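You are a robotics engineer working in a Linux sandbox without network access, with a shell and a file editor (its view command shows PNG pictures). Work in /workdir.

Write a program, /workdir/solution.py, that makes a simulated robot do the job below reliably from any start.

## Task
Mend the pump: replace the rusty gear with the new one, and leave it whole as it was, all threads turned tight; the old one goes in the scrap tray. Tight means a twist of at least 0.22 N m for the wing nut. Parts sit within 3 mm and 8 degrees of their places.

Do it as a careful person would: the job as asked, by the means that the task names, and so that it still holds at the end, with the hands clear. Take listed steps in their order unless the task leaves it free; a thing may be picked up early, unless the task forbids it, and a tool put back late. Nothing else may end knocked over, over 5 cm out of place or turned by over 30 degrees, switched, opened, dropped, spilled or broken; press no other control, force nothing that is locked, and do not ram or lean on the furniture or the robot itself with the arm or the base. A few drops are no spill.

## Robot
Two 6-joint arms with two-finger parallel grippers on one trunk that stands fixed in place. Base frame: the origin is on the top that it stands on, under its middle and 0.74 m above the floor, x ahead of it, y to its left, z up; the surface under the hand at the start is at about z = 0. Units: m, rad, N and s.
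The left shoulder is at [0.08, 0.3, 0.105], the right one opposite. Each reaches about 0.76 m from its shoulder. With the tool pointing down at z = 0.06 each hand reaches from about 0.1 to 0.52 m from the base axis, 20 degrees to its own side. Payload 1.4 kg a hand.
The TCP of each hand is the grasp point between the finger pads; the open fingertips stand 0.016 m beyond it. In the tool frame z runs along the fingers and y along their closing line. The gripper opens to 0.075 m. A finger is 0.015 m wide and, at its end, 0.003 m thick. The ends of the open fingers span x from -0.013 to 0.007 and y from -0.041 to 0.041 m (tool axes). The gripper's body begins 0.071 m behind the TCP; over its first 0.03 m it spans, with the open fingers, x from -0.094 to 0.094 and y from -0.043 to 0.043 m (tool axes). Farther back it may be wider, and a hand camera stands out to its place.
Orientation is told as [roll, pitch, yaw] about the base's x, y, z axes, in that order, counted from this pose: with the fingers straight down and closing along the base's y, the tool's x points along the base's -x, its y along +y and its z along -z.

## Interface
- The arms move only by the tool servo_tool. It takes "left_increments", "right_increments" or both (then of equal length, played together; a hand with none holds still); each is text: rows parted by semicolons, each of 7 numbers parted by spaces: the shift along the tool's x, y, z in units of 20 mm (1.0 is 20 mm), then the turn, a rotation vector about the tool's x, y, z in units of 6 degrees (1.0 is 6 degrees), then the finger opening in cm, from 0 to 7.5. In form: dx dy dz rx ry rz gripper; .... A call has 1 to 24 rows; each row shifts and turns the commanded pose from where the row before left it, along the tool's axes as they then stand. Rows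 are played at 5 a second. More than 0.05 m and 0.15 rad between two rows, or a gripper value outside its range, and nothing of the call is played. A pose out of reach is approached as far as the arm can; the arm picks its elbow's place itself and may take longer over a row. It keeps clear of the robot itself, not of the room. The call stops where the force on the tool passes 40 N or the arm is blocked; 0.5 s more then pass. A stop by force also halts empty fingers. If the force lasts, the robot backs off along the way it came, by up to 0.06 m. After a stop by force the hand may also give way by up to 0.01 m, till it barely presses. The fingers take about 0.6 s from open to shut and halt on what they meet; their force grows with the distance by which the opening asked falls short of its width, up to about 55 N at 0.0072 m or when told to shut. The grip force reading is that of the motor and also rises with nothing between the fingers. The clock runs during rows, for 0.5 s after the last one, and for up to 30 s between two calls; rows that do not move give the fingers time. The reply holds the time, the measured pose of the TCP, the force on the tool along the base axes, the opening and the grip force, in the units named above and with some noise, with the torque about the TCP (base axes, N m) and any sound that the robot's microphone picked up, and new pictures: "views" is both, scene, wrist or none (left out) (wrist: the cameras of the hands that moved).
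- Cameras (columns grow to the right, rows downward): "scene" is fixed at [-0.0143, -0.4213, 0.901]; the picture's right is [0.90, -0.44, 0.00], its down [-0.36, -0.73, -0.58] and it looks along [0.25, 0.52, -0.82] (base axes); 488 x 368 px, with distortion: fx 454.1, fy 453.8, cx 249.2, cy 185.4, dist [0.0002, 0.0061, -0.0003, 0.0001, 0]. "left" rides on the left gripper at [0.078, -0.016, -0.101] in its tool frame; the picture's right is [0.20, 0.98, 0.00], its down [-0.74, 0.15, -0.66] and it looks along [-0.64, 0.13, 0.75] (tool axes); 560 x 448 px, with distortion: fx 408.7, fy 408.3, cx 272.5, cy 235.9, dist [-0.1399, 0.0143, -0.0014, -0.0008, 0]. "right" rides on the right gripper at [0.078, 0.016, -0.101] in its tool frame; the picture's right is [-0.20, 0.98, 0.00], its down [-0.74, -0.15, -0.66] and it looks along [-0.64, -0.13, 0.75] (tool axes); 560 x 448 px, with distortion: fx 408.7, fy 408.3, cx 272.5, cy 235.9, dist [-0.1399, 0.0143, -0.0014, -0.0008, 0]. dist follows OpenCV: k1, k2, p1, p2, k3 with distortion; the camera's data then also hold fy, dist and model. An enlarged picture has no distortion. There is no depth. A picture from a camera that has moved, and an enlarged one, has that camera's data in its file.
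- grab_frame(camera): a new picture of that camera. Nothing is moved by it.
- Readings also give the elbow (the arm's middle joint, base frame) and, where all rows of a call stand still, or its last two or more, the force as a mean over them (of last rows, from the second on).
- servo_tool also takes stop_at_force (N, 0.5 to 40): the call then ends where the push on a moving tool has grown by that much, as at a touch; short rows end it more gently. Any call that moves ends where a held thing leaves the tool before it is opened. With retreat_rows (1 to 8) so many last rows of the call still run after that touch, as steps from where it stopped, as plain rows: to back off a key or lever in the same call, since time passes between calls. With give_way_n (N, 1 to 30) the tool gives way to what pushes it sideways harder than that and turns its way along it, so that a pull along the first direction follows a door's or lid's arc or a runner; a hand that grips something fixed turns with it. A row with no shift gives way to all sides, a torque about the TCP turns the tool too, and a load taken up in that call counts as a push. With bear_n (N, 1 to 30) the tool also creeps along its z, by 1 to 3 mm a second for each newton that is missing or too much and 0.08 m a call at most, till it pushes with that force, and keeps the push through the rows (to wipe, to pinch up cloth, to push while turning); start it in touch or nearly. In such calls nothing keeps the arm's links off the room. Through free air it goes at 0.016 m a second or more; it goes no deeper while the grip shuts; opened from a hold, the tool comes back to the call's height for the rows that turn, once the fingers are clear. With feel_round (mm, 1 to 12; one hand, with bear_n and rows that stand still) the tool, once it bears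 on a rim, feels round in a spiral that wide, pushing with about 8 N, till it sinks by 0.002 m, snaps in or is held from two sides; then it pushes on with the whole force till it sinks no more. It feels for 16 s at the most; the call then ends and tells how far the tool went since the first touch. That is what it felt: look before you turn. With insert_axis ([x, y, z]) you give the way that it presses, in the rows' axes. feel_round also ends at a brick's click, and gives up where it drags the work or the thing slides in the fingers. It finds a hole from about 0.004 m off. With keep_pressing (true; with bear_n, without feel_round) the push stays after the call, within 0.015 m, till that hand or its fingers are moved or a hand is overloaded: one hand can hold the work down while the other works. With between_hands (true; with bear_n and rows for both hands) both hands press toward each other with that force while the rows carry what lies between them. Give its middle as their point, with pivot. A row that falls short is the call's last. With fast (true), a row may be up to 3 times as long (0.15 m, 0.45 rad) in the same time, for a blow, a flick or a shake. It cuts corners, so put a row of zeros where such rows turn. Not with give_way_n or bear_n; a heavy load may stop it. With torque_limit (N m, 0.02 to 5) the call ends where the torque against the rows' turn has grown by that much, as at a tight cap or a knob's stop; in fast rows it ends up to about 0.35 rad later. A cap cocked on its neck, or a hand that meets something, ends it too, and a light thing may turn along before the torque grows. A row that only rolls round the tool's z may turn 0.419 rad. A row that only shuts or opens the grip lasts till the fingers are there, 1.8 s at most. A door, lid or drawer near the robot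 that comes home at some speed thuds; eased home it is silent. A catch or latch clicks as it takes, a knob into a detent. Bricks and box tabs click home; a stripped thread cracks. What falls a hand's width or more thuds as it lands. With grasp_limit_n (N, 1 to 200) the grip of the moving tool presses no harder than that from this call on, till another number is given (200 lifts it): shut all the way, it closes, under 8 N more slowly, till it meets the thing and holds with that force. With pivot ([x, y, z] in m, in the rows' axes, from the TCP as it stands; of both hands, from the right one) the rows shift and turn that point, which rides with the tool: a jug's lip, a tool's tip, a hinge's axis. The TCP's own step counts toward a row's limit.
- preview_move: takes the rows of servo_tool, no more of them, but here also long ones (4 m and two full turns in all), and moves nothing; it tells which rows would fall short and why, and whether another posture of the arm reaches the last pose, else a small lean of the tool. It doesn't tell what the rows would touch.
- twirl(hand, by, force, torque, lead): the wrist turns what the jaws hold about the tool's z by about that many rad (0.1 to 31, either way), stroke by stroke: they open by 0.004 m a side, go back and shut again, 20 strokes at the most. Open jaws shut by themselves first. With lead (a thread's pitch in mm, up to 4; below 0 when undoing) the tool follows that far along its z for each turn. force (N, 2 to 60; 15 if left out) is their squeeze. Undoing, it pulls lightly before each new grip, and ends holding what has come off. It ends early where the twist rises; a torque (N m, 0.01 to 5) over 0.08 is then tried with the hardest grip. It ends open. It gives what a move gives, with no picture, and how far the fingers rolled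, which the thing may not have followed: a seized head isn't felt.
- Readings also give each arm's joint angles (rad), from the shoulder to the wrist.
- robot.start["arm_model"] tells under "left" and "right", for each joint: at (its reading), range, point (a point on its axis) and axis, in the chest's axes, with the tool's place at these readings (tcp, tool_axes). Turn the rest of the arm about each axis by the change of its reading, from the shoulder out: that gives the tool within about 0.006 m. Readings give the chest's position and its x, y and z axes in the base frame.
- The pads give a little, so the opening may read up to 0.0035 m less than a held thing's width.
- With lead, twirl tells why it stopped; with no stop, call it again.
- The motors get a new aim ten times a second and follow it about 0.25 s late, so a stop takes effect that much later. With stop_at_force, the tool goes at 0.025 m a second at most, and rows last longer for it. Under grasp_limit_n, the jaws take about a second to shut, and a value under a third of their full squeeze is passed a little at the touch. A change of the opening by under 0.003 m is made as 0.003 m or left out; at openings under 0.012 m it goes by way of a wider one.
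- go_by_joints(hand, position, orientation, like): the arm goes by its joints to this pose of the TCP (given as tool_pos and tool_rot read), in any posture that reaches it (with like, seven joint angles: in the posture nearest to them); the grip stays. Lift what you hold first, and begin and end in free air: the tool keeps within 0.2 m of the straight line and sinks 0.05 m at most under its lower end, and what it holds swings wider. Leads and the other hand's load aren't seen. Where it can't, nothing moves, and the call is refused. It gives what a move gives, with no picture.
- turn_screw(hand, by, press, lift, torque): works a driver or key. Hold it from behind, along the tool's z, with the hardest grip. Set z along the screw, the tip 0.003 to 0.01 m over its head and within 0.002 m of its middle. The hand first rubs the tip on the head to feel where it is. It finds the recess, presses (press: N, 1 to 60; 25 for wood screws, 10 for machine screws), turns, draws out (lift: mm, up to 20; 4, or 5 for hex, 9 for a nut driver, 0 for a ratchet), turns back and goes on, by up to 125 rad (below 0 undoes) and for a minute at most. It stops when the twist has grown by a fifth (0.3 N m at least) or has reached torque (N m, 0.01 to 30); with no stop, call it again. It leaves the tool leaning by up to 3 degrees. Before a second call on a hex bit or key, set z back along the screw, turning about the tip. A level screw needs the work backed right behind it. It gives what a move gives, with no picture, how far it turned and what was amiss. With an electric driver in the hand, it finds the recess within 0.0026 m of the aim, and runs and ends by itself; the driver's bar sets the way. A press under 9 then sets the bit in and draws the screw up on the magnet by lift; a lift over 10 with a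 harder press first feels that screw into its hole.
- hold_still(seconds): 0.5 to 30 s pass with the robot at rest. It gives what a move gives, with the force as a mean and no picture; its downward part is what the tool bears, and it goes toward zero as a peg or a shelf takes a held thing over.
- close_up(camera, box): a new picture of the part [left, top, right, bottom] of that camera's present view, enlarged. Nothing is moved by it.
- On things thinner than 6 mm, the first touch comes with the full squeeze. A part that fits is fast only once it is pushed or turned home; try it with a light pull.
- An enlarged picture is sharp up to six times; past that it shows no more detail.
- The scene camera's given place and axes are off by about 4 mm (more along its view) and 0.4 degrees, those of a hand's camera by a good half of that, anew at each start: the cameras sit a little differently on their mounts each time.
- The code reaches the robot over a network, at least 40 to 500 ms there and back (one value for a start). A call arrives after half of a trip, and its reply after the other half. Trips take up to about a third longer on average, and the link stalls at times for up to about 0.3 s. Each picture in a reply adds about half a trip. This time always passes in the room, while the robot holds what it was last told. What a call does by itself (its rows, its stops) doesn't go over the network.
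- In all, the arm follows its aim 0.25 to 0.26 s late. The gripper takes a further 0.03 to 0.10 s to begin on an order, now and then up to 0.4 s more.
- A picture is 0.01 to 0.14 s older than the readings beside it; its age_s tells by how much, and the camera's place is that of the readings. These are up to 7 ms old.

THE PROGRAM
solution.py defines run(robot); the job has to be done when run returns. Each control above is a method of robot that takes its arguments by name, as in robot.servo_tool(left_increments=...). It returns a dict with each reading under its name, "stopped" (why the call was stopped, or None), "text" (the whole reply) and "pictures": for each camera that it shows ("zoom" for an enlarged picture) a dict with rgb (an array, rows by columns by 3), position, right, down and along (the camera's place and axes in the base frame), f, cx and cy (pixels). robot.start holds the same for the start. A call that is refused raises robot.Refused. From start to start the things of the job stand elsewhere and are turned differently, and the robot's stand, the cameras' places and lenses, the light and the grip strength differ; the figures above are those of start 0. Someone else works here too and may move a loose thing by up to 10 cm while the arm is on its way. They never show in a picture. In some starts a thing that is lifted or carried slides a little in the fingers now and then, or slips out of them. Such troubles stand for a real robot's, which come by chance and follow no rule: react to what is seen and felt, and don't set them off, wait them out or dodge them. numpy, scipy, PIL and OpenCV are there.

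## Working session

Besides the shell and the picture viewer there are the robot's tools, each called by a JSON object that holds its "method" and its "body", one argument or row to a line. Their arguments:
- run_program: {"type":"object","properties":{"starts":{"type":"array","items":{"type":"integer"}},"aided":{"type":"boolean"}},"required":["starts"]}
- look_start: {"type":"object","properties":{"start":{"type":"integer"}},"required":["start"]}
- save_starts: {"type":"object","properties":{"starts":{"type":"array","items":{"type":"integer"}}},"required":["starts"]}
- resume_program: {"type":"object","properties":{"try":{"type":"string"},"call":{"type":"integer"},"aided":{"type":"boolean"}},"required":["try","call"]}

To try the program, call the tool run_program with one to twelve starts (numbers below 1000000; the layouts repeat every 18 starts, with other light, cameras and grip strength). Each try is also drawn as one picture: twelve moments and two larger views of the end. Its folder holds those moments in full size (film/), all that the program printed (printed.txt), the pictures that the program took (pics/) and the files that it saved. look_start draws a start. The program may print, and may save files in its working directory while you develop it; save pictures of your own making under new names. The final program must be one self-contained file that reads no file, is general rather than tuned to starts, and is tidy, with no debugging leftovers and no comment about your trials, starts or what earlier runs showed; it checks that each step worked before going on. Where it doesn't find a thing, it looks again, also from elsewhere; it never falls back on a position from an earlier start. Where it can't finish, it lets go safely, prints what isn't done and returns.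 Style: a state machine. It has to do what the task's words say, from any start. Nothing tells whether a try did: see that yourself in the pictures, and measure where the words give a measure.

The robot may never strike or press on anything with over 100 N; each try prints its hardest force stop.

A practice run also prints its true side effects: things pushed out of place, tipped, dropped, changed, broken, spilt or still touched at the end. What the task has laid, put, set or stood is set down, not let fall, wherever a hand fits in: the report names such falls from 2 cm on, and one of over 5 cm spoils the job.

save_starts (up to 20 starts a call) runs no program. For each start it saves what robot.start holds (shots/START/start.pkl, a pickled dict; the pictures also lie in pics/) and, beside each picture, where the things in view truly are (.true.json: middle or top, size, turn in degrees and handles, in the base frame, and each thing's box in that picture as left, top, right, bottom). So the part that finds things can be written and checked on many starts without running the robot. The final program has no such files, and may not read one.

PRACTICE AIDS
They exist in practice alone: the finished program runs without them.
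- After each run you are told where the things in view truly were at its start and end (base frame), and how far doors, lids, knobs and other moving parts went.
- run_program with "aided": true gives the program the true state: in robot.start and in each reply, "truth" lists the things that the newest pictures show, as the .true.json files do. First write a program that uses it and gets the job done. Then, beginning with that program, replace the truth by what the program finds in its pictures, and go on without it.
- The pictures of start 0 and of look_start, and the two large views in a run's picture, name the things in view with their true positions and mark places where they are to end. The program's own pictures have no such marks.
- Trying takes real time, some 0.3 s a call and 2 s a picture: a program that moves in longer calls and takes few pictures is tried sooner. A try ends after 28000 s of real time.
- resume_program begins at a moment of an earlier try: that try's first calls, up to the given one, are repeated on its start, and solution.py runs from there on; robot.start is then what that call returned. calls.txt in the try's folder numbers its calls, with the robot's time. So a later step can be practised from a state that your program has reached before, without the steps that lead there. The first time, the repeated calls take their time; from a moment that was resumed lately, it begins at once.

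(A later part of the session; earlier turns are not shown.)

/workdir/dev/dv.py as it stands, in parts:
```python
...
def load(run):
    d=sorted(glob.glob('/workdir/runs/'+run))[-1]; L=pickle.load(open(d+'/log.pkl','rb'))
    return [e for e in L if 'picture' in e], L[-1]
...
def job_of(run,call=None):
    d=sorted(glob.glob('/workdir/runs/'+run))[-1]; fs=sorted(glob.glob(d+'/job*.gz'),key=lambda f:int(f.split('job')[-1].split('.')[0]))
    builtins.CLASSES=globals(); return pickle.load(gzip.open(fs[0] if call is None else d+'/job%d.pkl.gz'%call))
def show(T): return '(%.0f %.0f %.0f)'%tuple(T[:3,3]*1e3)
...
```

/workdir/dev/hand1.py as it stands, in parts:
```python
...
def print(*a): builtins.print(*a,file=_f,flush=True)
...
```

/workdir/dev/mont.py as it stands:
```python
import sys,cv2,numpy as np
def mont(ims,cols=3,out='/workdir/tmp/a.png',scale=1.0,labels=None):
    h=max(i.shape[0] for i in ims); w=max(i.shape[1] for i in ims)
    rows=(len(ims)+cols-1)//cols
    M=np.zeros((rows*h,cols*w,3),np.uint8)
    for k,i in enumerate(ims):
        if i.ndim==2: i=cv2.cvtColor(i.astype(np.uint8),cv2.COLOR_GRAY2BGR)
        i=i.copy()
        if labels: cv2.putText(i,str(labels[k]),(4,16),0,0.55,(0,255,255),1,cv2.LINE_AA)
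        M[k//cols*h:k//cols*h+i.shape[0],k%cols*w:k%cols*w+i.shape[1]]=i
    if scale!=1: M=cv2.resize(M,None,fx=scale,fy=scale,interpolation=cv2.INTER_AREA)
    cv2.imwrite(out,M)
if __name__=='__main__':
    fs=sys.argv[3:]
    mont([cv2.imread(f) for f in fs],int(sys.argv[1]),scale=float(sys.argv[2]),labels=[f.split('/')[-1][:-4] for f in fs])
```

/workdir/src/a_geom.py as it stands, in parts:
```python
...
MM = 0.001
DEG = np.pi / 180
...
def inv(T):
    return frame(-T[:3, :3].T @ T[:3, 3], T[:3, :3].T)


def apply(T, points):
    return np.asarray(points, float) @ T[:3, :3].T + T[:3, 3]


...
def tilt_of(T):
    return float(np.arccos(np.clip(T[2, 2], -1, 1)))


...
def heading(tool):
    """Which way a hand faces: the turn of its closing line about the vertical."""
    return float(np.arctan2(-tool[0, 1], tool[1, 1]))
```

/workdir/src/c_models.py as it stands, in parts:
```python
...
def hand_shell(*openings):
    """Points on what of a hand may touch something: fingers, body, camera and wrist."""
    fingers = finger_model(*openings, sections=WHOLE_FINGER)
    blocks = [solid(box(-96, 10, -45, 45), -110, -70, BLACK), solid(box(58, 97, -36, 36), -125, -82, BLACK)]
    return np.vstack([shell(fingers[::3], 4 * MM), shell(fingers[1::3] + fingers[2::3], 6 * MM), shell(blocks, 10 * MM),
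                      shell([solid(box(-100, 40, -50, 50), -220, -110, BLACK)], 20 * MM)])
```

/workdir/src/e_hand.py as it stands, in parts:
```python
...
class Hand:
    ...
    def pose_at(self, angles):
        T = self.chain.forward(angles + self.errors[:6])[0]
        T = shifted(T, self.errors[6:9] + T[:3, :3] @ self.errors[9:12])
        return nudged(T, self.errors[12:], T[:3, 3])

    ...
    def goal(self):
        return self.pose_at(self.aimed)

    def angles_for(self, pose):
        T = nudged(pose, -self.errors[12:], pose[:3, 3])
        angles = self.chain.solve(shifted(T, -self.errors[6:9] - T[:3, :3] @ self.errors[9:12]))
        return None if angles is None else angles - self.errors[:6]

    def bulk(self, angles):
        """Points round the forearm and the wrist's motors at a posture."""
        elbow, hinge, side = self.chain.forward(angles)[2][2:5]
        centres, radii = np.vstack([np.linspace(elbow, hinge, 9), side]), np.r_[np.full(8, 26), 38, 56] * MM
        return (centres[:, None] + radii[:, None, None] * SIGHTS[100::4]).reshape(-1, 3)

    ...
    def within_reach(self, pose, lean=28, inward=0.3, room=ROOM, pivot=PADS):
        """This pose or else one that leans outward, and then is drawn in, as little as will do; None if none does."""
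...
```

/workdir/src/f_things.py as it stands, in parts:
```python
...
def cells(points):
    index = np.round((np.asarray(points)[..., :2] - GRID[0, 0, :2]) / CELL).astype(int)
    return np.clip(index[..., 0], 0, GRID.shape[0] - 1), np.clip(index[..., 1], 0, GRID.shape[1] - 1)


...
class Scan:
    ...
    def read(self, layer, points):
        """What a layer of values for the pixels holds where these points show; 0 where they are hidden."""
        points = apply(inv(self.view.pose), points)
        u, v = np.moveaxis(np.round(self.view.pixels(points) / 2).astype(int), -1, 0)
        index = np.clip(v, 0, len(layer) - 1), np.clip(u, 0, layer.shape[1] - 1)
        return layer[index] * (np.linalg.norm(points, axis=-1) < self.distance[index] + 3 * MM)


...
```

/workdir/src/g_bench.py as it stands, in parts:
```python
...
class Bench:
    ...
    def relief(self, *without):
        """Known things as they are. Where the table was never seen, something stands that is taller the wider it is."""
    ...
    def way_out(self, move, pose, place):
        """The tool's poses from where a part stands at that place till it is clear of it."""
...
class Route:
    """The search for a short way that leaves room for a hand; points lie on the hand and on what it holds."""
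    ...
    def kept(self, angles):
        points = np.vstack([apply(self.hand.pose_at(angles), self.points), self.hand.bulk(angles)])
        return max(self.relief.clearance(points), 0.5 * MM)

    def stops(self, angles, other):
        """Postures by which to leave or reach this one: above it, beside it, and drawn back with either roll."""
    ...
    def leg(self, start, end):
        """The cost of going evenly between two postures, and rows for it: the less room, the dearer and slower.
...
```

{"method": "run_program", "body": {
  "starts": [304,216,307,208,203,215,78,79,80,87,102,152],
  "aided": false
}}

```text
start 304: the program ran to its end; ended at 1127 s after 482 calls; force stops 0; side effects: none; picture: runs/030_start304/film.png
truly, at the start (base frame, m): drive gear middle [0.34, 0.135, 0.058], turned -90.0 degrees; new gear middle [0.105, 0.079, 0.033], turned 86.0 degrees; wear plate middle [0.34, 0.12, 0.059], turned -90.0 degrees; pump cover middle [0.34, 0.12, 0.077], turned -90.0 degrees; thick washer middle [0.34, 0.182, 0.089], turned -90.0 degrees; thick washer middle [0.34, 0.058, 0.089], turned -90.0 degrees; wing nut middle [0.34, 0.182, 0.104], turned -90.0 degrees; wing nut middle [0.34, 0.058, 0.104], turned -90.0 degrees; scrap top [0.438, -0.13, 0.004], turned -79.0 degrees; pump leaflet middle [0.543, 0.232, 0.133], turned -97.0 degrees; scrap tray middle [0.438, -0.13, 0.018], turned -79.0 degrees; gear block middle [0.26, -0.145, 0.013], turned -90.0 degrees; wiper roll middle [0.64, 0.62, 0.095], turned -90.0 degrees
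truly, at the end (base frame, m): drive gear middle [0.34, 0.135, 0.058], turned -91.0 degrees; wear plate middle [0.34, 0.12, 0.059], turned -90.0 degrees; pump cover middle [0.34, 0.12, 0.077], turned -90.0 degrees; thick washer middle [0.341, 0.182, 0.089], turned -87.0 degrees; thick washer middle [0.34, 0.058, 0.089], turned -136.0 degrees; wing nut middle [0.34, 0.182, 0.104], turned 28.0 degrees; wing nut middle [0.34, 0.058, 0.104], turned 13.0 degrees; rusty gear middle [0.436, -0.131, 0.037], turned -142.0 degrees; scrap top [0.441, -0.129, 0.004], turned -79.0 degrees; gear block middle [0.26, -0.145, 0.013], turned -90.0 degrees; pump leaflet middle [0.543, 0.232, 0.133], turned -97.0 degrees; scrap tray middle [0.441, -0.129, 0.018], turned -79.0 degrees
cover: it slipped out of the fingers
cover: the cover is not where it was
The pump is mended, and the rusty gear is in the scrap tray.

start 216: the program ran to its end; ended at 1377 s after 511 calls; force stops 0; side effects: none; picture: runs/030_start216/film.png
truly, at the start (base frame, m): drive gear middle [0.24, 0.135, 0.058], turned -90.0 degrees; new gear middle [0.066, -0.141, 0.033], turned -76.0 degrees; wear plate middle [0.24, 0.12, 0.059], turned -90.0 degrees; pump cover middle [0.24, 0.12, 0.077], turned -90.0 degrees; thick washer middle [0.24, 0.182, 0.089], turned -90.0 degrees; thick washer middle [0.24, 0.058, 0.089], turned -90.0 degrees; wing nut middle [0.24, 0.182, 0.104], turned -90.0 degrees; wing nut middle [0.24, 0.058, 0.104], turned -90.0 degrees; scrap top [0.377, -0.161, 0.004], turned -117.0 degrees; pump leaflet middle [0.447, 0.208, 0.133], turned -81.0 degrees; scrap tray middle [0.377, -0.161, 0.018], turned -117.0 degrees; gear block middle [0.16,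 -0.145, 0.013], turned -90.0 degrees; wiper roll middle [0.54, 0.62, 0.095], turned -90.0 degrees
truly, at the end (base frame, m): drive gear middle [0.24, 0.135, 0.058], turned -90.0 degrees; wear plate middle [0.24, 0.12, 0.059], turned -90.0 degrees; pump cover middle [0.24, 0.12, 0.077], turned -90.0 degrees; thick washer middle [0.24, 0.182, 0.089], turned -135.0 degrees; thick washer middle [0.24, 0.057, 0.089], turned 164.0 degrees; wing nut middle [0.24, 0.182, 0.104], turned -157.0 degrees; wing nut middle [0.24, 0.058, 0.104], turned -176.0 degrees; rusty gear middle [0.383, -0.161, 0.037], turned -142.0 degrees; scrap top [0.378, -0.16, 0.004], turned -117.0 degrees; gear block middle [0.16, -0.145, 0.013], turned -90.0 degrees; pump leaflet middle [0.447, 0.208, 0.133], turned -81.0 degrees; scrap tray middle [0.378, -0.16, 0.018], turned -117.0 degrees
washer: it slipped out of the fingers
cover: the cover is not where it was
cover: it had to be pushed
wing nut: it slipped out of the fingers
wing nut: it slipped out of the fingers
The pump is mended, and the rusty gear is in the scrap tray.

start 307: the program ran to its end; ended at 1223 s after 478 calls; force stops 0; side effects: none; picture: runs/030_start307/film.png
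truly, at the start (base frame, m): drive gear middle [0.34, 0.135, 0.058], turned -90.0 degrees; new gear middle [0.252, 0.019, 0.033], turned 174.0 degrees; wear plate middle [0.34, 0.12, 0.059], turned -90.0 degrees; pump cover middle [0.34, 0.12, 0.077], turned -90.0 degrees; thick washer middle [0.34, 0.182, 0.089], turned -90.0 degrees; thick washer middle [0.34, 0.058, 0.089], turned -90.0 degrees; wing nut middle [0.34, 0.182, 0.104], turned -90.0 degrees; wing nut middle [0.34, 0.058, 0.104], turned -90.0 degrees; scrap top [0.41, -0.156, 0.004], turned -93.0 degrees; scrap tray middle [0.41, -0.156, 0.018], turned -93.0 degrees; gear block middle [0.26, -0.145, 0.013], turned -90.0 degrees; pump leaflet middle [0.64, 0.008, 0.133], turned -88.0 degrees; wiper roll middle [0.64, 0.62, 0.095], turned -90.0 degrees
truly, at the end (base frame, m): drive gear middle [0.34, 0.135, 0.058], turned -90.0 degrees; wear plate middle [0.34, 0.12, 0.059], turned -90.0 degrees; pump cover middle [0.34, 0.12, 0.077], turned -90.0 degrees; thick washer middle [0.341, 0.182, 0.089], turned -83.0 degrees; thick washer middle [0.34, 0.059, 0.089], turned 74.0 degrees; wing nut middle [0.34, 0.182, 0.104], turned 42.0 degrees; wing nut middle [0.34, 0.058, 0.104], turned 17.0 degrees; rusty gear middle [0.414, -0.15, 0.037], turned -141.0 degrees; scrap top [0.412, -0.155, 0.004], turned -93.0 degrees; gear block middle [0.26, -0.145, 0.013], turned -90.0 degrees; scrap tray middle [0.412, -0.155, 0.018], turned -93.0 degrees
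washer: it slipped out of the fingers
The pump is mended, and the rusty gear is in the scrap tray.

start 208: the program ran to its end; ended at 1088 s after 457 calls; force stops 0; side effects: none; picture: runs/030_start208/film.png
truly, at the start (base frame, m): drive gear middle [0.34, 0.185, 0.058], turned -90.0 degrees; new gear middle [0.175, 0.214, 0.033], turned 41.0 degrees; wear plate middle [0.34, 0.17, 0.059], turned -90.0 degrees; pump cover middle [0.34, 0.17, 0.077], turned -90.0 degrees; thick washer middle [0.34, 0.232, 0.089], turned -90.0 degrees; thick washer middle [0.34, 0.108, 0.089], turned -90.0 degrees; wing nut middle [0.34, 0.232, 0.104], turned -90.0 degrees; wing nut middle [0.34, 0.108, 0.104], turned -90.0 degrees; scrap tray middle [0.383, -0.095, 0.018], turned -96.0 degrees; pump leaflet middle [0.613, 0.163, 0.133], turned -96.0 degrees; gear block middle [0.26, -0.095, 0.013], turned -90.0 degrees; wiper roll middle [0.64, 0.67, 0.095], turned -90.0 degrees
truly, at the end (base frame, m): drive gear middle [0.34, 0.185, 0.058], turned -90.0 degrees; wear plate middle [0.34, 0.17, 0.059], turned -90.0 degrees; pump cover middle [0.34, 0.17, 0.077], turned -90.0 degrees; thick washer middle [0.34, 0.232, 0.089], turned -91.0 degrees; thick washer middle [0.339, 0.108, 0.089], turned 154.0 degrees; wing nut middle [0.34, 0.232, 0.104], turned 45.0 degrees; wing nut middle [0.34, 0.108, 0.104], turned 23.0 degrees; rusty gear middle [0.387, -0.072, 0.037], turned -32.0 degrees; scrap top [0.383, -0.095, 0.004], turned -96.0 degrees; gear block middle [0.26, -0.095, 0.013], turned -90.0 degrees; scrap tray middle [0.383, -0.095, 0.018], turned -96.0 degrees
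The pump is mended, and the rusty gear is in the scrap tray.

start 203: the program ran to its end; ended at 1165 s after 476 calls; force stops 0; side effects: none; picture: runs/030_start203/film.png
truly, at the start (base frame, m): drive gear middle [0.29, 0.085, 0.058], turned -90.0 degrees; new gear middle [0.172, 0.055, 0.033], turned 0.0 degrees; wear plate middle [0.29, 0.07, 0.059], turned -90.0 degrees; pump cover middle [0.29, 0.07, 0.077], turned -90.0 degrees; thick washer middle [0.29, 0.132, 0.089], turned -90.0 degrees; thick washer middle [0.29, 0.008, 0.089], turned -90.0 degrees; wing nut middle [0.29, 0.132, 0.104], turned -90.0 degrees; wing nut middle [0.29, 0.008, 0.104], turned -90.0 degrees; pump leaflet middle [0.509, 0.182, 0.133], turned -86.0 degrees; scrap tray middle [0.364, -0.15, 0.018], turned -100.0 degrees; gear block middle [0.21, -0.195, 0.013], turned -90.0 degrees; wiper roll middle [0.59, 0.57, 0.095], turned -90.0 degrees
truly, at the end (base frame, m): drive gear middle [0.29, 0.085, 0.058], turned -90.0 degrees; wear plate middle [0.29, 0.07, 0.059], turned -90.0 degrees; pump cover middle [0.29, 0.07, 0.077], turned -90.0 degrees; thick washer middle [0.29, 0.132, 0.089], turned -100.0 degrees; thick washer middle [0.29, 0.007, 0.089], turned 149.0 degrees; wing nut middle [0.29, 0.132, 0.104], turned 22.0 degrees; wing nut middle [0.29, 0.008, 0.104], turned 6.0 degrees; rusty gear middle [0.369, -0.153, 0.037], turned -2.0 degrees; scrap top [0.364, -0.15, 0.004], turned -100.0 degrees; gear block middle [0.21, -0.195, 0.013], turned -90.0 degrees; scrap tray middle [0.364, -0.15, 0.018], turned -100.0 degrees; pump leaflet middle [0.509, 0.182, 0.133], turned -86.0 degrees; wiper roll middle [0.59, 0.57, 0.095], turned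 -90.0 degrees
cover: the cover is not where it was
The pump is mended, and the rusty gear is in the scrap tray.

start 215: the program ran to its end; ended at 1353 s after 539 calls; force stops 0; side effects: none; picture: runs/030_start215/film.png
truly, at the start (base frame, m): new gear middle [0.385, -0.01, 0.033], turned 82.0 degrees; wear plate middle [0.29, 0.07, 0.059], turned -90.0 degrees; pump cover middle [0.29, 0.07, 0.077], turned -90.0 degrees; thick washer middle [0.29, 0.132, 0.089], turned -90.0 degrees; thick washer middle [0.29, 0.008, 0.089], turned -90.0 degrees; wing nut middle [0.29, 0.132, 0.104], turned -90.0 degrees; wing nut middle [0.29, 0.008, 0.104], turned -90.0 degrees; scrap tray middle [0.344, -0.18, 0.018], turned -111.0 degrees; gear block middle [0.21, -0.195, 0.013], turned -90.0 degrees; pump leaflet middle [0.586, -0.018, 0.133], turned -92.0 degrees; wiper roll middle [0.59, 0.57, 0.095], turned -90.0 degrees
truly, at the end (base frame, m): wear plate middle [0.29, 0.07, 0.059], turned -90.0 degrees; pump cover middle [0.29, 0.07, 0.077], turned -90.0 degrees; thick washer middle [0.289, 0.132, 0.089], turned 172.0 degrees; thick washer middle [0.29, 0.008, 0.089], turned -79.0 degrees; wing nut middle [0.29, 0.132, 0.104], turned 18.0 degrees; wing nut middle [0.29, 0.008, 0.104], turned 101.0 degrees; rusty gear middle [0.348, -0.184, 0.037], turned -9.0 degrees; scrap top [0.344, -0.18, 0.004], turned -111.0 degrees; gear block middle [0.21, -0.195, 0.013], turned -90.0 degrees; scrap tray middle [0.344, -0.18, 0.018], turned -111.0 degrees; wiper roll middle [0.59, 0.57, 0.095], turned -90.0 degrees
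wear plate: it slipped out of the fingers
new gear: the new gear is not where it was
wing nut: the wing nut is not where it was
The pump is mended, and the rusty gear is in the scrap tray.

start 78: the program ran to its end; ended at 1490 s after 609 calls; force stops 0; side effects: none; picture: runs/030_start78/film.png
truly, at the start (base frame, m): drive gear middle [0.34, 0.085, 0.058], turned -90.0 degrees; new gear middle [0.435, 0.035, 0.033], turned -17.0 degrees; wear plate middle [0.34, 0.07, 0.059], turned -90.0 degrees; pump cover middle [0.34, 0.07, 0.077], turned -90.0 degrees; thick washer middle [0.34, 0.132, 0.089], turned -90.0 degrees; thick washer middle [0.34, 0.008, 0.089], turned -90.0 degrees; wing nut middle [0.34, 0.132, 0.104], turned -90.0 degrees; wing nut middle [0.34, 0.008, 0.104], turned -90.0 degrees; scrap top [0.414, -0.174, 0.004], turned -95.0 degrees; scrap tray middle [0.414, -0.174, 0.018], turned -95.0 degrees; gear block middle [0.26, -0.195, 0.013], turned -90.0 degrees; pump leaflet middle [0.601, 0.131, 0.133], turned -86.0 degrees; wiper roll middle [0.64, 0.57, 0.095], turned -90.0 degrees
truly, at the end (base frame, m): drive gear middle [0.34, 0.085, 0.058], turned -91.0 degrees; wear plate middle [0.34, 0.07, 0.059], turned -90.0 degrees; pump cover middle [0.34, 0.07, 0.077], turned -90.0 degrees; thick washer middle [0.34, 0.132, 0.089], turned -99.0 degrees; thick washer middle [0.341, 0.008, 0.089], turned -84.0 degrees; wing nut middle [0.34, 0.132, 0.104], turned -152.0 degrees; wing nut middle [0.34, 0.008, 0.104], turned 12.0 degrees; rusty gear middle [0.417, -0.177, 0.037], turned -144.0 degrees; scrap top [0.414, -0.174, 0.004], turned -95.0 degrees; gear block middle [0.26, -0.195, 0.013], turned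 -90.0 degrees; scrap tray middle [0.414, -0.174, 0.018], turned -95.0 degrees
wear plate: the wear plate is not where it was
wear plate: it slipped out of the fingers
wing nut: the wing nut is not where it was
wing nut: it slipped out of the fingers
wing nut: it slipped out of the fingers
wing nut: it had to be pushed
The pump is mended, and the rusty gear is in the scrap tray.

start 79: the program ran to its end; ended at 1172 s after 493 calls; force stops 0; side effects: none; picture: runs/030_start79/film.png
truly, at the start (base frame, m): drive gear middle [0.34, 0.135, 0.058], turned -90.0 degrees; new gear middle [0.163, 0.101, 0.033], turned -170.0 degrees; wear plate middle [0.34, 0.12, 0.059], turned -90.0 degrees; pump cover middle [0.34, 0.12, 0.077], turned -90.0 degrees; thick washer middle [0.34, 0.182, 0.089], turned -90.0 degrees; thick washer middle [0.34, 0.058, 0.089], turned -90.0 degrees; wing nut middle [0.34, 0.182, 0.104], turned -90.0 degrees; wing nut middle [0.34, 0.058, 0.104], turned -90.0 degrees; scrap top [0.458, -0.167, 0.004], turned -67.0 degrees; scrap tray middle [0.458, -0.167, 0.018], turned -67.0 degrees; pump leaflet middle [0.54, 0.162, 0.133], turned -87.0 degrees; gear block middle [0.26, -0.145, 0.013], turned -90.0 degrees; wiper roll middle [0.64, 0.62, 0.095], turned -90.0 degrees
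truly, at the end (base frame, m): drive gear middle [0.34, 0.135, 0.058], turned -90.0 degrees; wear plate middle [0.34, 0.12, 0.059], turned -90.0 degrees; pump cover middle [0.34, 0.12, 0.077], turned -90.0 degrees; thick washer middle [0.34, 0.181, 0.089], turned -98.0 degrees; thick washer middle [0.34, 0.059, 0.089], turned 104.0 degrees; wing nut middle [0.34, 0.182, 0.104], turned 39.0 degrees; wing nut middle [0.34, 0.058, 0.104], turned 18.0 degrees; rusty gear middle [0.455, -0.167, 0.037], turned -144.0 degrees; scrap top [0.46, -0.166, 0.004], turned -67.0 degrees; gear block middle [0.26, -0.145, 0.013], turned -90.0 degrees; scrap tray middle [0.46, -0.166, 0.018], turned -67.0 degrees; pump leaflet middle [0.54, 0.162, 0.133], turned -87.0 degrees
wear plate: it slipped out of the fingers
wear plate: it slipped out of the fingers
The pump is mended, and the rusty gear is in the scrap tray.

start 80: the program ran to its end; ended at 1253 s after 504 calls; force stops 0; side effects: none; picture: runs/030_start80/film.png
truly, at the start (base frame, m): new gear middle [0.22, 0.186, 0.033], turned -95.0 degrees; wear plate middle [0.34, 0.12, 0.059], turned -90.0 degrees; pump cover middle [0.34, 0.12, 0.077], turned -90.0 degrees; wing nut middle [0.34, 0.182, 0.104], turned -90.0 degrees; wing nut middle [0.34, 0.058, 0.104], turned -90.0 degrees; scrap top [0.453, -0.137, 0.004], turned -56.0 degrees; pump leaflet middle [0.58, 0.214, 0.133], turned -84.0 degrees; scrap tray middle [0.453, -0.137, 0.018], turned -56.0 degrees; gear block middle [0.26, -0.145, 0.013], turned -90.0 degrees; wiper roll middle [0.64, 0.62, 0.095], turned -90.0 degrees
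truly, at the end (base frame, m): drive gear middle [0.34, 0.135, 0.058], turned -90.0 degrees; wear plate middle [0.34, 0.12, 0.059], turned -90.0 degrees; pump cover middle [0.34, 0.12, 0.077], turned -90.0 degrees; thick washer middle [0.339, 0.182, 0.089], turned -100.0 degrees; thick washer middle [0.341, 0.058, 0.089], turned -86.0 degrees; wing nut middle [0.34, 0.182, 0.104], turned 33.0 degrees; wing nut middle [0.34, 0.058, 0.104], turned 18.0 degrees; rusty gear middle [0.453, -0.135, 0.037], turned -139.0 degrees; scrap top [0.455, -0.136, 0.004], turned -56.0 degrees; gear block middle [0.26, -0.145, 0.013], turned -90.0 degrees; scrap tray middle [0.455, -0.136, 0.018], turned -56.0 degrees; pump leaflet middle [0.58, 0.214, 0.133], turned -84.0 degrees
wear plate: it slipped out of the fingers
wear plate: it slipped out of the fingers
wing nut: the wing nut is not where it was
The pump is mended, and the rusty gear is in the scrap tray.

start 87: the program ran to its end; ended at 834 s after 283 calls; force stops 0; side effects: none; picture: runs/030_start87/film.png
truly, at the start (base frame, m): new gear middle [0.093, 0.064, 0.033], turned 132.0 degrees; wear plate middle [0.34, 0.12, 0.059], turned -90.0 degrees; pump cover middle [0.34, 0.12, 0.077], turned -90.0 degrees; thick washer middle [0.34, 0.182, 0.089], turned -90.0 degrees; thick washer middle [0.34, 0.058, 0.089], turned -90.0 degrees; wing nut middle [0.34, 0.182, 0.104], turned -90.0 degrees; wing nut middle [0.34, 0.058, 0.104], turned -90.0 degrees; scrap top [0.441, -0.138, 0.004], turned -111.0 degrees; pump leaflet middle [0.558, 0.209, 0.133], turned -103.0 degrees; scrap tray middle [0.441, -0.138, 0.018], turned -111.0 degrees; gear block middle [0.26, -0.145, 0.013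], turned -90.0 degrees; wiper roll middle [0.64, 0.62, 0.095], turned -90.0 degrees
truly, at the end (base frame, m): drive gear middle [0.34, 0.135, 0.058], turned -90.0 degrees; new gear middle [0.123, 0.167, 0.017], turned 8.0 degrees; wear plate middle [0.325, 0.348, 0.004], turned 8.0 degrees; pump cover middle [0.165, 0.012, 0.014], turned -106.0 degrees; thick washer middle [0.225, 0.15, 0.004], turned -155.0 degrees; thick washer middle [0.246, 0.09, 0.004], turned -176.0 degrees; wing nut middle [0.327, 0.266, 0.01], turned -25.0 degrees; wing nut middle [0.245, 0.031, 0.01], turned -75.0 degrees; rusty gear middle [0.438, -0.139, 0.037], turned -140.0 degrees; scrap top [0.442, -0.137, 0.004], turned -111.0 degrees; gear block middle [0.26, -0.145, 0.013], turned -90.0 degrees; pump leaflet middle [0.558, 0.209, 0.133], turned -103.0 degrees; scrap tray middle [0.442, -0.137, 0.018], turned -111.0 degrees
new gear: the new gear is not where it was
new gear: it had to be pushed
new gear: it had to be pushed
new gear: the hand has no clear way
new gear: the hand has no clear way
new gear: the hand has no clear way
new gear: the hand has no clear way
new gear: the hand has no clear way
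new gear: the hand has no clear way
new gear: the hand has no clear way
new gear: the hand has no clear way
new gear: the hand has no clear way
new gear: the hand has no clear way
new gear: the hand has no clear way
new gear: the hand has no clear way
new gear: the hand has no clear way
Not done: bring the new gear to the pump, bring the wear plate to the pump, bring the cover to the pump, bring the washer to the pump, bring the washer to the pump, bring the wing nut to the pump, bring the wing nut to the pump.

start 102: the program ran to its end; ended at 1326 s after 527 calls; force stops 0; side effects: none; picture: runs/030_start102/film.png
truly, at the start (base frame, m): drive gear middle [0.34, 0.035, 0.058], turned -90.0 degrees; new gear middle [0.37, -0.225, 0.033], turned 119.0 degrees; wear plate middle [0.34, 0.02, 0.059], turned -90.0 degrees; pump cover middle [0.34, 0.02, 0.077], turned -90.0 degrees; thick washer middle [0.34, 0.082, 0.089], turned -90.0 degrees; thick washer middle [0.34, -0.042, 0.089], turned -90.0 degrees; wing nut middle [0.34, 0.082, 0.104], turned -90.0 degrees; wing nut middle [0.34, -0.042, 0.104], turned -90.0 degrees; scrap top [0.165, 0.014, 0.004], turned 122.0 degrees; gear block middle [0.26, -0.245, 0.013], turned -90.0 degrees; pump leaflet middle [0.55, 0.137, 0.133], turned -82.0 degrees; wiper roll middle [0.64, 0.52, 0.095], turned -90.0 degrees; scrap tray middle [0.165, 0.014, 0.018], turned 122.0 degrees
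truly, at the end (base frame, m): drive gear middle [0.34, 0.035, 0.058], turned -90.0 degrees; wear plate middle [0.34, 0.02, 0.059], turned -90.0 degrees; pump cover middle [0.34, 0.02, 0.077], turned -90.0 degrees; thick washer middle [0.34, 0.082, 0.089], turned -178.0 degrees; thick washer middle [0.339, -0.042, 0.089], turned -80.0 degrees; wing nut middle [0.34, 0.082, 0.104], turned 21.0 degrees; wing nut middle [0.34, -0.042, 0.104], turned -95.0 degrees; rusty gear middle [0.163, 0.022, 0.037], turned -52.0 degrees; scrap top [0.165, 0.014, 0.004], turned 122.0 degrees; gear block middle [0.26, -0.245, 0.013], turned -90.0 degrees; scrap tray middle [0.165, 0.014, 0.018], turned 122.0 degrees; pump leaflet middle [0.55, 0.137, 0.133], turned -82.0 degrees
new gear: the new gear is not where it was
The pump is mended, and the rusty gear is in the scrap tray.

start 152: the program ran to its end; ended at 1103 s after 486 calls; force stops 0; side effects: none; picture: runs/030_start152/film.png
truly, at the start (base frame, m): drive gear middle [0.34, 0.135, 0.058], turned -90.0 degrees; new gear middle [0.22, 0.186, 0.033], turned -95.0 degrees; wear plate middle [0.34, 0.12, 0.059], turned -90.0 degrees; pump cover middle [0.34, 0.12, 0.077], turned -90.0 degrees; thick washer middle [0.34, 0.182, 0.089], turned -90.0 degrees; thick washer middle [0.34, 0.058, 0.089], turned -90.0 degrees; wing nut middle [0.34, 0.182, 0.104], turned -90.0 degrees; wing nut middle [0.34, 0.058, 0.104], turned -90.0 degrees; scrap top [0.453, -0.137, 0.004], turned -56.0 degrees; pump leaflet middle [0.58, 0.214, 0.133], turned -84.0 degrees; scrap tray middle [0.453, -0.137, 0.018], turned -56.0 degrees; gear block middle [0.26, -0.145, 0.013], turned -90.0 degrees;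 wiper roll middle [0.64, 0.62, 0.095], turned -90.0 degrees
truly, at the end (base frame, m): drive gear middle [0.34, 0.135, 0.058], turned -90.0 degrees; wear plate middle [0.34, 0.12, 0.059], turned -90.0 degrees; pump cover middle [0.34, 0.12, 0.077], turned -90.0 degrees; thick washer middle [0.341, 0.182, 0.089], turned -97.0 degrees; thick washer middle [0.34, 0.058, 0.089], turned -85.0 degrees; wing nut middle [0.34, 0.182, 0.104], turned 34.0 degrees; wing nut middle [0.34, 0.058, 0.104], turned 18.0 degrees; rusty gear middle [0.455, -0.134, 0.037], turned -141.0 degrees; scrap top [0.455, -0.136, 0.004], turned -56.0 degrees; gear block middle [0.26, -0.145, 0.013], turned -90.0 degrees; scrap tray middle [0.455, -0.136, 0.018], turned -56.0 degrees; pump leaflet middle [0.58, 0.214, 0.133], turned -84.0 degrees
The pump is mended, and the rusty gear is in the scrap tray.
```

```bash
cd /workdir; ls runs/030_start87/*.gz | tr '\n' ' '; n=$(grep -n "WEIGH" runs/030_start87/log.txt | head -1 | cut -d: -f1); sed -n "$((n-8)),$((n+110))p" runs/030_start87/log.txt | cut -c1-170 | grep -v "sight"
```

```text
runs/030_start87/job215.pkl.gz runs/030_start87/job236.pkl.gz runs/030_start87/job249.pkl.gz runs/030_start87/job265.pkl.gz runs/030_start87/job266.pkl.gz runs/030_start87/job267.pkl.gz runs/030_start87/job268.pkl.gz runs/030_start87/job269.pkl.gz runs/030_start87/job270.pkl.gz runs/030_start87/job271.pkl.gz runs/030_start87/job272.pkl.gz runs/030_start87/job273.pkl.gz runs/030_start87/job274.pkl.gz runs/030_start87/job275.pkl.gz runs/030_start87/job276.pkl.gz runs/030_start87/job277.pkl.gz     spot rusty gear 0.52/325 [0.7 -0.2 0.0 -0.0 0.0 -0.0]
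CHOOSE rusty gear tray 
APPROACH new gear pump 
 #212 r t591 n24 [191.0 -391.1 183.3] y-29.7 t5.7 lag[1.1 1.6 4.2] F[1.0 -0.6 0.6] Tz0.00 w0.0/0  
 #214 l t601 n33 [65.9 74.4 142.3] y-51.9 t0.2 lag[-4.3 -0.2 -5.7] F[0.6 2.1 -1.3] Tz-0.02 w22.1/22  
    spot new gear 0.43/243 [3.7 -3.3 0.0 0.0 0.0 -0.5]
 #215 l t606 n13 [81.8 53.3 87.3] y-52.0 t0.2 lag[-6.9 0.6 -6.7] F[0.4 -0.1 1.4] Tz-0.05 w22.1/22  
    spot new gear 0.02/220 [1.4 -1.8 0.0 0.0 -0.0 11.8]
WEIGH new gear pump  the new gear is not where it was
RECOVER new gear pump 
 #216 l t607 n2 [81.8 53.4 87.2] y-52.0 t0.2 lag[-6.9 0.7 -6.8] F[-0.8 0.3 2.0] Tz-0.01 w22.1/22  
 #217 l t609 n4 [84.1 52.6 109.6] y-51.7 t0.1 lag[-4.5 -0.1 -9.4] F[0.6 0.5 -0.5] Tz0.02 w22.1/22  
CHOOSE new gear pump 
SEARCH new gear pump 
 #218 l t611 n6 [83.9 52.9 171.0] y-51.9 t0.2 lag[-0.2 0.3 1.5] F[-0.3 2.2 -1.7] Tz0.00 w22.1/22  
 #219 l t616 n19 [83.0 94.1 180.1] y-83.6 t1.9 lag[-0.9 0.4 1.4] F[0.9 -1.7 1.5] Tz-0.02 w0.0/0  
 #221 l t625 n27 [54.3 73.3 180.8] y-23.7 t2.0 lag[-1.3 1.5 1.2] F[0.7 2.5 -1.7] Tz-0.01 w0.0/0  
    seek new gear [73.4 152.6 29.8] y107.7 t64.6 T115 11.4s
CHOOSE new gear pump 
SHOVE new gear  
 #223 l t647 n29 [201.2 370.6 179.4] y31.8 t4.1 lag[-1.9 -1.0 1.7] F[-1.6 -0.8 -2.0] Tz0.00 w0.0/0  
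 #225 r t659 n45 [55.5 101.1 53.7] y121.1 t33.5 lag[0.3 -1.9 5.2] F[-0.8 -1.9 -0.2] Tz0.02 w0.0/0  
 #226 r t660 n1 [57.4 105.1 48.7] y120.0 t33.9 lag[2.1 2.1 0.2] F[-0.5 -1.0 1.5] Tz-0.01 w0.0/0  
 #227 r t661 n1 [54.9 103.0 47.5] y119.9 t33.9 lag[-0.4 -0.0 -0.9] F[0.3 3.7 0.9] Tz0.01 w0.0/0  
 #228 r t665 n12 [54.1 104.1 22.6] y120.0 t34.2 lag[-1.2 1.2 -1.7] F[-0.2 -0.5 0.8] Tz0.02 w0.0/0 {'stop': 6.0} @12 force
 #229 r t666 n3 [53.4 104.1 22.3] y120.1 t34.3 lag[-1.9 1.1 -1.7] F[0.8 -1.0 1.8] Tz0.03 w0.0/0 {'stop': 10.0} @3 force
 #230 r t667 n1 [54.7 103.8 21.6] y119.7 t34.3 lag[-0.6 0.9 3.2] F[0.2 -0.4 8.0] Tz-0.03 w0.0/0  
 #231 r t668 n1 [54.4 103.6 21.0] y119.6 t34.6 lag[-0.8 0.7 2.6] F[0.6 -6.5 11.7] Tz-0.05 w0.0/0  
 #232 r t669 n1 [53.7 103.2 20.4] y119.6 t34.5 lag[-1.5 0.3 2.0] F[1.9 -5.3 17.9] Tz-0.02 w0.0/0  
 #233 r t673 n16 [55.9 103.7 21.7] y116.0 t37.3 lag[-0.8 0.3 3.3] F[-0.2 0.5 2.8] Tz0.01 w0.0/0 {'stop': 9.0} @12 force
 #234 r t677 n16 [83.3 110.9 20.1] y114.5 t38.6 lag[-10.6 -2.4 1.7] F[-4.0 -3.3 3.0] Tz-0.01 w0.0/0 {'stop': 13.0} 
 #235 r t678 n1 [79.5 110.7 20.6] y116.1 t37.8 lag[-2.8 0.5 2.2] F[1.1 0.4 8.8] Tz0.08 w0.0/0  
 #236 r t681 n15 [88.4 113.0 50.2] y116.6 t36.5 lag[6.1 2.8 -3.2] F[0.0 0.0 -2.3] Tz0.03 w0.0/0 {'stop': 10.0} 
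WEIGH new gear   it had to be pushed
RECOVER new gear  
CHOOSE new gear  
SEARCH new gear  
 #237 r t687 n18 [95.8 96.5 169.7] y85.1 t11.0 lag[0.0 -1.1 -0.7] F[1.4 4.2 1.5] Tz0.02 w0.0/0  
 #238 r t693 n20 [127.0 112.2 173.5] y145.4 t11.2 lag[0.1 -1.2 -1.4] F[0.3 3.1 2.2] Tz0.02 w0.0/0  
    seek new gear [112.6 150.0 33.2] y34.1 t66.1 T114 2.7s
CHOOSE new gear  
SHOVE new gear  
 #240 r t709 n42 [193.4 -394.1 179.5] y-30.2 t5.3 lag[-0.5 -1.8 0.6] F[-0.9 0.7 -1.8] Tz-0.04 w0.0/0  
 #242 l t716 n28 [71.9 92.1 54.6] y-60.2 t18.1 lag[-1.2 0.3 3.8] F[0.4 0.4 1.1] Tz0.00 w0.0/0  
 #243 l t717 n1 [72.9 90.9 50.6] y-60.0 t18.1 lag[-0.1 -0.9 -0.2] F[-0.3 0.3 0.7] Tz0.00 w0.0/0  
 #244 l t721 n13 [72.8 90.3 21.4] y-60.0 t18.1 lag[-0.2 -1.5 0.6] F[-0.4 -0.9 0.4] Tz-0.02 w0.0/0 {'stop': 6.0} 
 #245 l t722 n1 [72.3 92.6 20.5] y-59.9 t18.4 lag[-0.7 0.8 -0.3] F[0.2 -1.4 -1.1] Tz0.03 w0.0/0  
 #246 l t723 n1 [73.3 92.5 20.7] y-59.8 t18.0 lag[0.3 0.7 -0.1] F[0.0 0.4 -0.8] Tz0.01 w0.0/0  
 #247 l t727 n17 [105.4 111.9 17.9] y-59.4 t17.7 lag[-2.3 0.1 -2.9] F[-1.1 -3.6 2.1] Tz-0.03 w0.0/0 {'stop': 9.0} 
 #248 l t728 n1 [97.0 106.3 18.7] y-59.9 t17.3 lag[-0.2 0.5 -2.2] F[-0.3 0.6 0.3] Tz-0.04 w0.0/0  
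 #249 l t732 n15 [98.0 105.5 52.6] y-59.7 t17.4 lag[0.8 -0.3 -3.3] F[0.5 -0.1 -1.6] Tz-0.01 w0.0/0 {'stop': 10.0} 
WEIGH new gear   it had to be pushed
RECOVER new gear  
CHOOSE new gear  
SEARCH new gear  
 #250 l t735 n11 [123.3 202.5 176.2] y-56.3 t14.6 lag[-0.3 -0.1 -3.5] F[-0.8 -2.5 -0.2] Tz0.01 w0.0/0  
 #251 l t738 n10 [108.7 171.5 178.6] y3.7 t13.6 lag[0.2 1.2 -1.1] F[-0.3 -0.4 1.0] Tz0.00 w0.0/0  
 #252 l t743 n19 [158.5 204.8 177.9] y-116.4 t13.4 lag[-1.6 0.5 -1.5] F[1.6 -0.2 0.9] Tz0.03 w0.0/0  
    seek new gear [108.2 179.2 17.0] y7.2 t90.0 T90 4.0s
CHOOSE new gear  
APPROACH new gear table 
 #253 l t753 n23 [200.6 372.3 175.8] y31.9 t3.7 lag[-1.7 0.5 -2.2] F[-0.1 -0.8 0.3] Tz0.04 w0.0/0  
 #255 r t763 n38 [118.9 97.7 111.6] y97.0 t2.3 lag[1.3 -1.1 0.5] F[0.4 0.3 1.8] Tz-0.03 w25.0/25  
    spot new gear 0.55/153 [0.1 5.9 0.0 0.0 -0.0 -0.1]
 #256 r t767 n11 [117.7 125.6 53.7] y97.1 t33.6 lag[2.0 -1.3 -0.4] F[-0.8 0.8 0.3] Tz0.00 w25.0/25  
    spot new gear 0.51/181 [0.7 0.1 5.5 0.3 0.3 -0.2]
TAKE new gear table 
 #257 r t768 n1 [116.4 126.0 58.3] y97.1 t34.4 lag[0.2 -0.8 -0.9] F[1.2 4.4 0.4] Tz-0.05 w25.0/25  
 #258 r t771 n12 [116.2 126.3 30.9] y97.1 t34.6 lag[-0.0 -0.5 1.7] F[-0.3 0.2 1.2] Tz-0.03 w25.0/25 {'stop': 8.0} 
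 #259 r t772 n1 [116.3 126.1 28.5] y96.8 t34.5 lag[0.1 -0.8 -0.7] F[-1.4 -2.2 0.0] Tz-0.02 w25.0/25  
    spot new gear 0.34/136 [-0.7 -0.3 0.3 -0.1 0.1 0.3]
 #261 r t774 n1 [115.4 128.3 30.0] y96.8 t34.8 lag[-0.4 1.7 0.5] F[-1.2 -3.7 0.0] Tz-0.02 w25.0/25  
 #262 r t775 n1 [114.7 127.6 29.8] y96.8 t34.4 lag[-1.1 1.0 0.3] F[-0.1 -0.6 0.1] Tz0.03 w25.0/25  
 #263 r t776 n1 [115.3 125.9 28.6] y96.8 t34.1 lag[-0.5 -0.7 -1.0] F[0.9 2.8 -0.6] Tz0.00 w25.0/25  
 #264 r t778 n2 [115.9 124.9 28.3] y96.7 t33.8 lag[0.1 -1.7 -1.2] F[0.0 -0.9 -0.5] Tz-0.03 w11.0/5  
LIFT new gear table 
 #265 r t780 n6 [116.7 121.4 50.6] y96.9 t32.7 lag[0.7 -3.5 -2.7] F[-0.6 0.9 -2.5] Tz-0.03 w11.0/5  
    inhand 0.17/62 0.22/66 [0.0 0.0 0.0 0.0 0.0 0.0] 
CARRY new gear table 
WEIGH new gear table  the hand has no clear way
RECOVER new gear table 
 #266 r t784 n3 [116.6 121.2 55.7] y96.9 t32.6 lag[0.6 -3.8 -3.8] F[0.5 0.1 -3.5] Tz0.03 w11.0/5 {'stop': 10.0} 
CARRY new gear table 
WEIGH new gear table  the hand has no clear way
RECOVER new gear table 
 #267 r t787 n2 [117.2 122.4 59.4] y96.9 t32.7 lag[1.2 -2.6 -3.0] F[0.1 1.0 -3.7] Tz-0.03 w11.0/5 {'stop': 10.0} 
CARRY new gear table 
WEIGH new gear table  the hand has no clear way
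RECOVER new gear table 
 #268 r t790 n2 [116.6 122.7 61.9] y97.0 t32.7 lag[0.5 -2.3 -3.6] F[-0.2 -0.3 -2.7] Tz-0.01 w11.0/5 {'stop': 10.0} 
CARRY new gear table 
WEIGH new gear table  the hand has no clear way
RECOVER new gear table 
 #269 r t793 n2 [117.0 121.9 64.8] y96.9 t32.6 lag[1.0 -3.1 -3.6] F[-0.8 -1.4 -2.6] Tz0.01 w11.0/5 {'stop': 10.0} 
CARRY new gear table 
WEIGH new gear table  the hand has no clear way
RECOVER new gear table 
 #270 r t797 n2 [116.8 122.5 67.0] y96.9 t32.7 lag[0.8 -2.5 -4.4] F[-0.2 1.4 -3.0] Tz0.03 w11.0/5 {'stop': 10.0} 
CARRY new gear table 
WEIGH new gear table  the hand has no clear way
RECOVER new gear table 
 #271 r t800 n2 [116.3 122.5 70.3] y97.0 t32.7 lag[0.2 -2.5 -4.1] F[0.2 0.9 -2.3] Tz0.03 w11.0/5 {'stop': 10.0} 
CARRY new gear table 
WEIGH new gear table  the hand has no clear way
RECOVER new gear table 
 #272 r t803 n2 [116.5 122.7 73.1] y97.0 t32.6 lag[0.4 -2.3 -4.3] F[0.8 -1.4 -3.3] Tz0.06 w11.0/5 {'stop': 10.0} 
CARRY new gear table 
WEIGH new gear table  the hand has no clear way
RECOVER new gear table 
 #273 r t807 n2 [117.4 123.5 76.9] y96.9 t32.8 lag[1.3 -1.5 -3.5] F[0.6 1.6 -1.4] Tz0.03 w11.0/5 {'stop': 10.0} 
```

View /workdir/runs/030_start87/film.png

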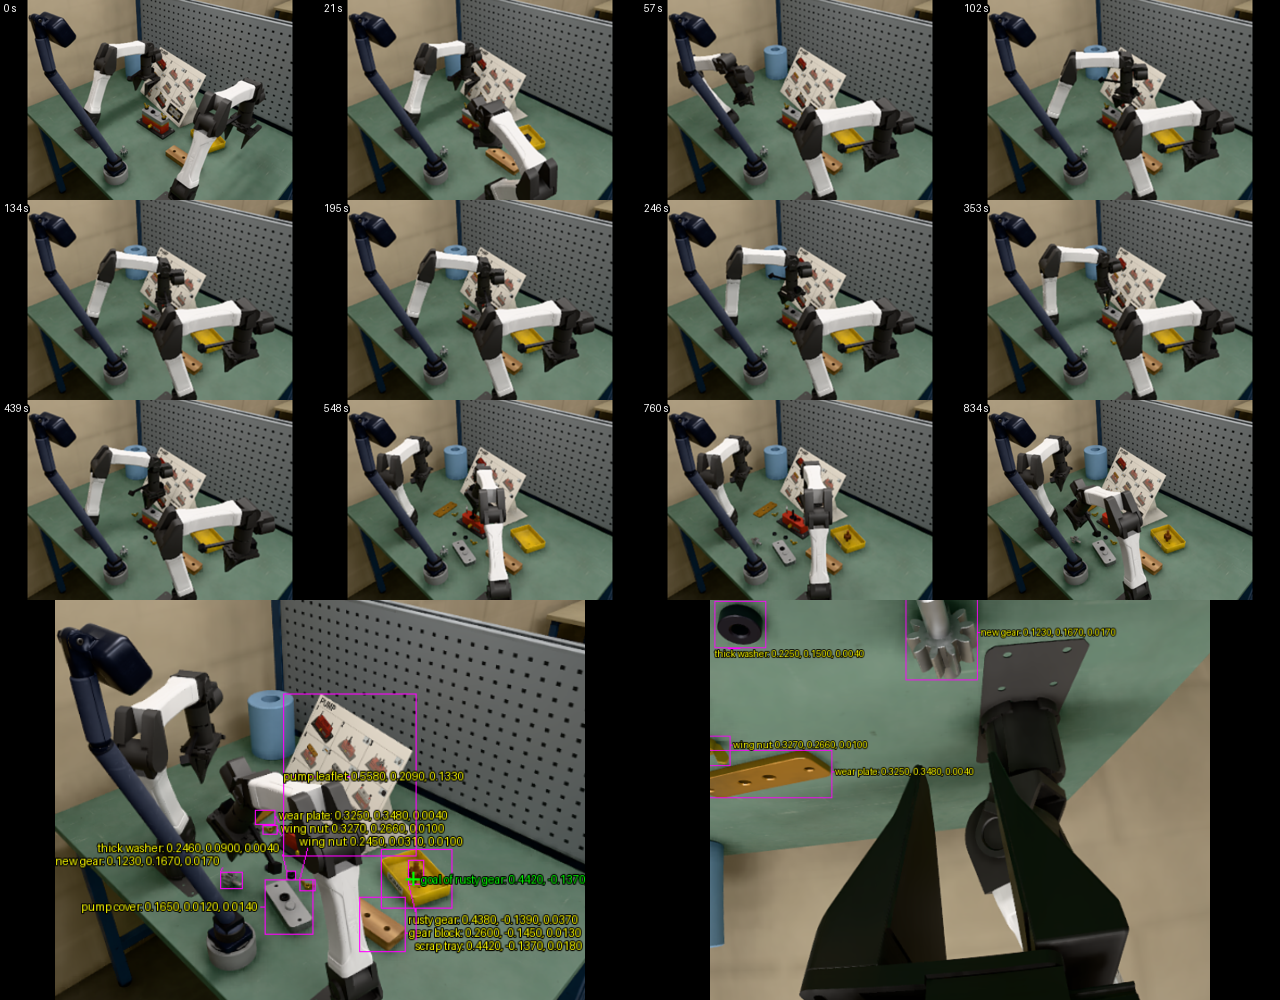

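```bash
cd /workdir; cat > tmp/p14.py <<'E'
exec(open('/workdir/dev/dv.py').read())
L,_=load('030_start87'); es=[e for e in L if e['call'] in (214,215,219,221,256,265)]
ims=[cv2.imdecode(e['picture']['rgb'],1)[:,:,::-1] for e in es]; print([e['call'] for e in es])
cv2.imwrite('tmp/m.png',np.vstack([np.hstack(ims[:3]),np.hstack(ims[3:6])])[::1,::1][:, :, :].copy())
cv2.imwrite('tmp/m.png',cv2.resize(cv2.imread('tmp/m.png'),None,fx=.75,fy=.75))
j=job_of('030_start87',265); B=j.bench; p=j.part; m=j.move; h=m.hand
print(show(m.goal),tilt_of(m.goal)/DEG,'tool',show(m.goal@m.grip),tilt_of(m.goal@m.grip)/DEG,heading(m.goal@m.grip)/DEG,m.cost)
over=B.way_out(m,m.goal,m.place)[-1]; end=h.within_reach(over); rel=B.relief()
pts=np.vstack([hand_shell(round(h.width+2*MM,3)),apply(inv(m.grip),p.shell)])
R=Route(h,rel,pts); a=h.angles_for(end); print('kept start',R.kept(h.aimed),'end',R.kept(a),h.aimed,a)
for s in R.stops(h.aimed,a): print('%.1f'%(R.kept(s)*1e3),end=' ')
print()
for s in R.stops(a,h.aimed): print('%.1f'%(R.kept(s)*1e3),end=' ')
print(R.leg(h.aimed,a)[0])
for ang,nm in ((h.aimed,'start'),(a,'end')):
    P=np.vstack([apply(h.pose_at(ang),pts),h.bulk(ang)]); bad=P[:,2]<=rel.levels[cells(P)][:,1]; print(nm,bad.sum(),(P[bad][:5]*1e3).round(),np.flatnonzero(bad)[:5],len(pts))
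E
OMP_NUM_THREADS=1 python3 tmp/p14.py
```

```text
[214, 215, 219, 221, 256, 265]
(120 -140 0) 0.0 tool (114 -139 60) 123.48129904047352 174.39298687722624 6.328818220334783
kept start 0.014 end 0.008 [ 1.3894  0.2988  1.8163  0.4269  1.3738 -0.2501] [ 2.0807  0.1539  2.3664  1.291   2.3173 -0.669 ]
22.0 22.0 22.0 22.0 14.0 22.0 14.0 14.0 0.5 0.5 0.5 0.5 0.5 0.5 0.5 0.5 14.0 22.0 14.0 22.0 22.0 0.5 2.0 22.0 0.5 22.0 22.0 0.5 22.0 22.0 0.5 0.5 22.0 0.5 22.0 22.0 0.5 22.0 
8.0 8.0 0.5 0.5 0.5 0.5 0.5 0.5 0.5 0.5 0.5 0.5 0.5 0.5 0.5 0.5 0.5 8.0 8.0 8.0 8.0 8.0 8.0 8.0 8.0 8.0 8.0 8.0 8.0 2.0 2.0 2.0 2.0 2.0 2.0 29.91045714285714
start 0 [] [] 3713
end 0 [] [] 3713
```

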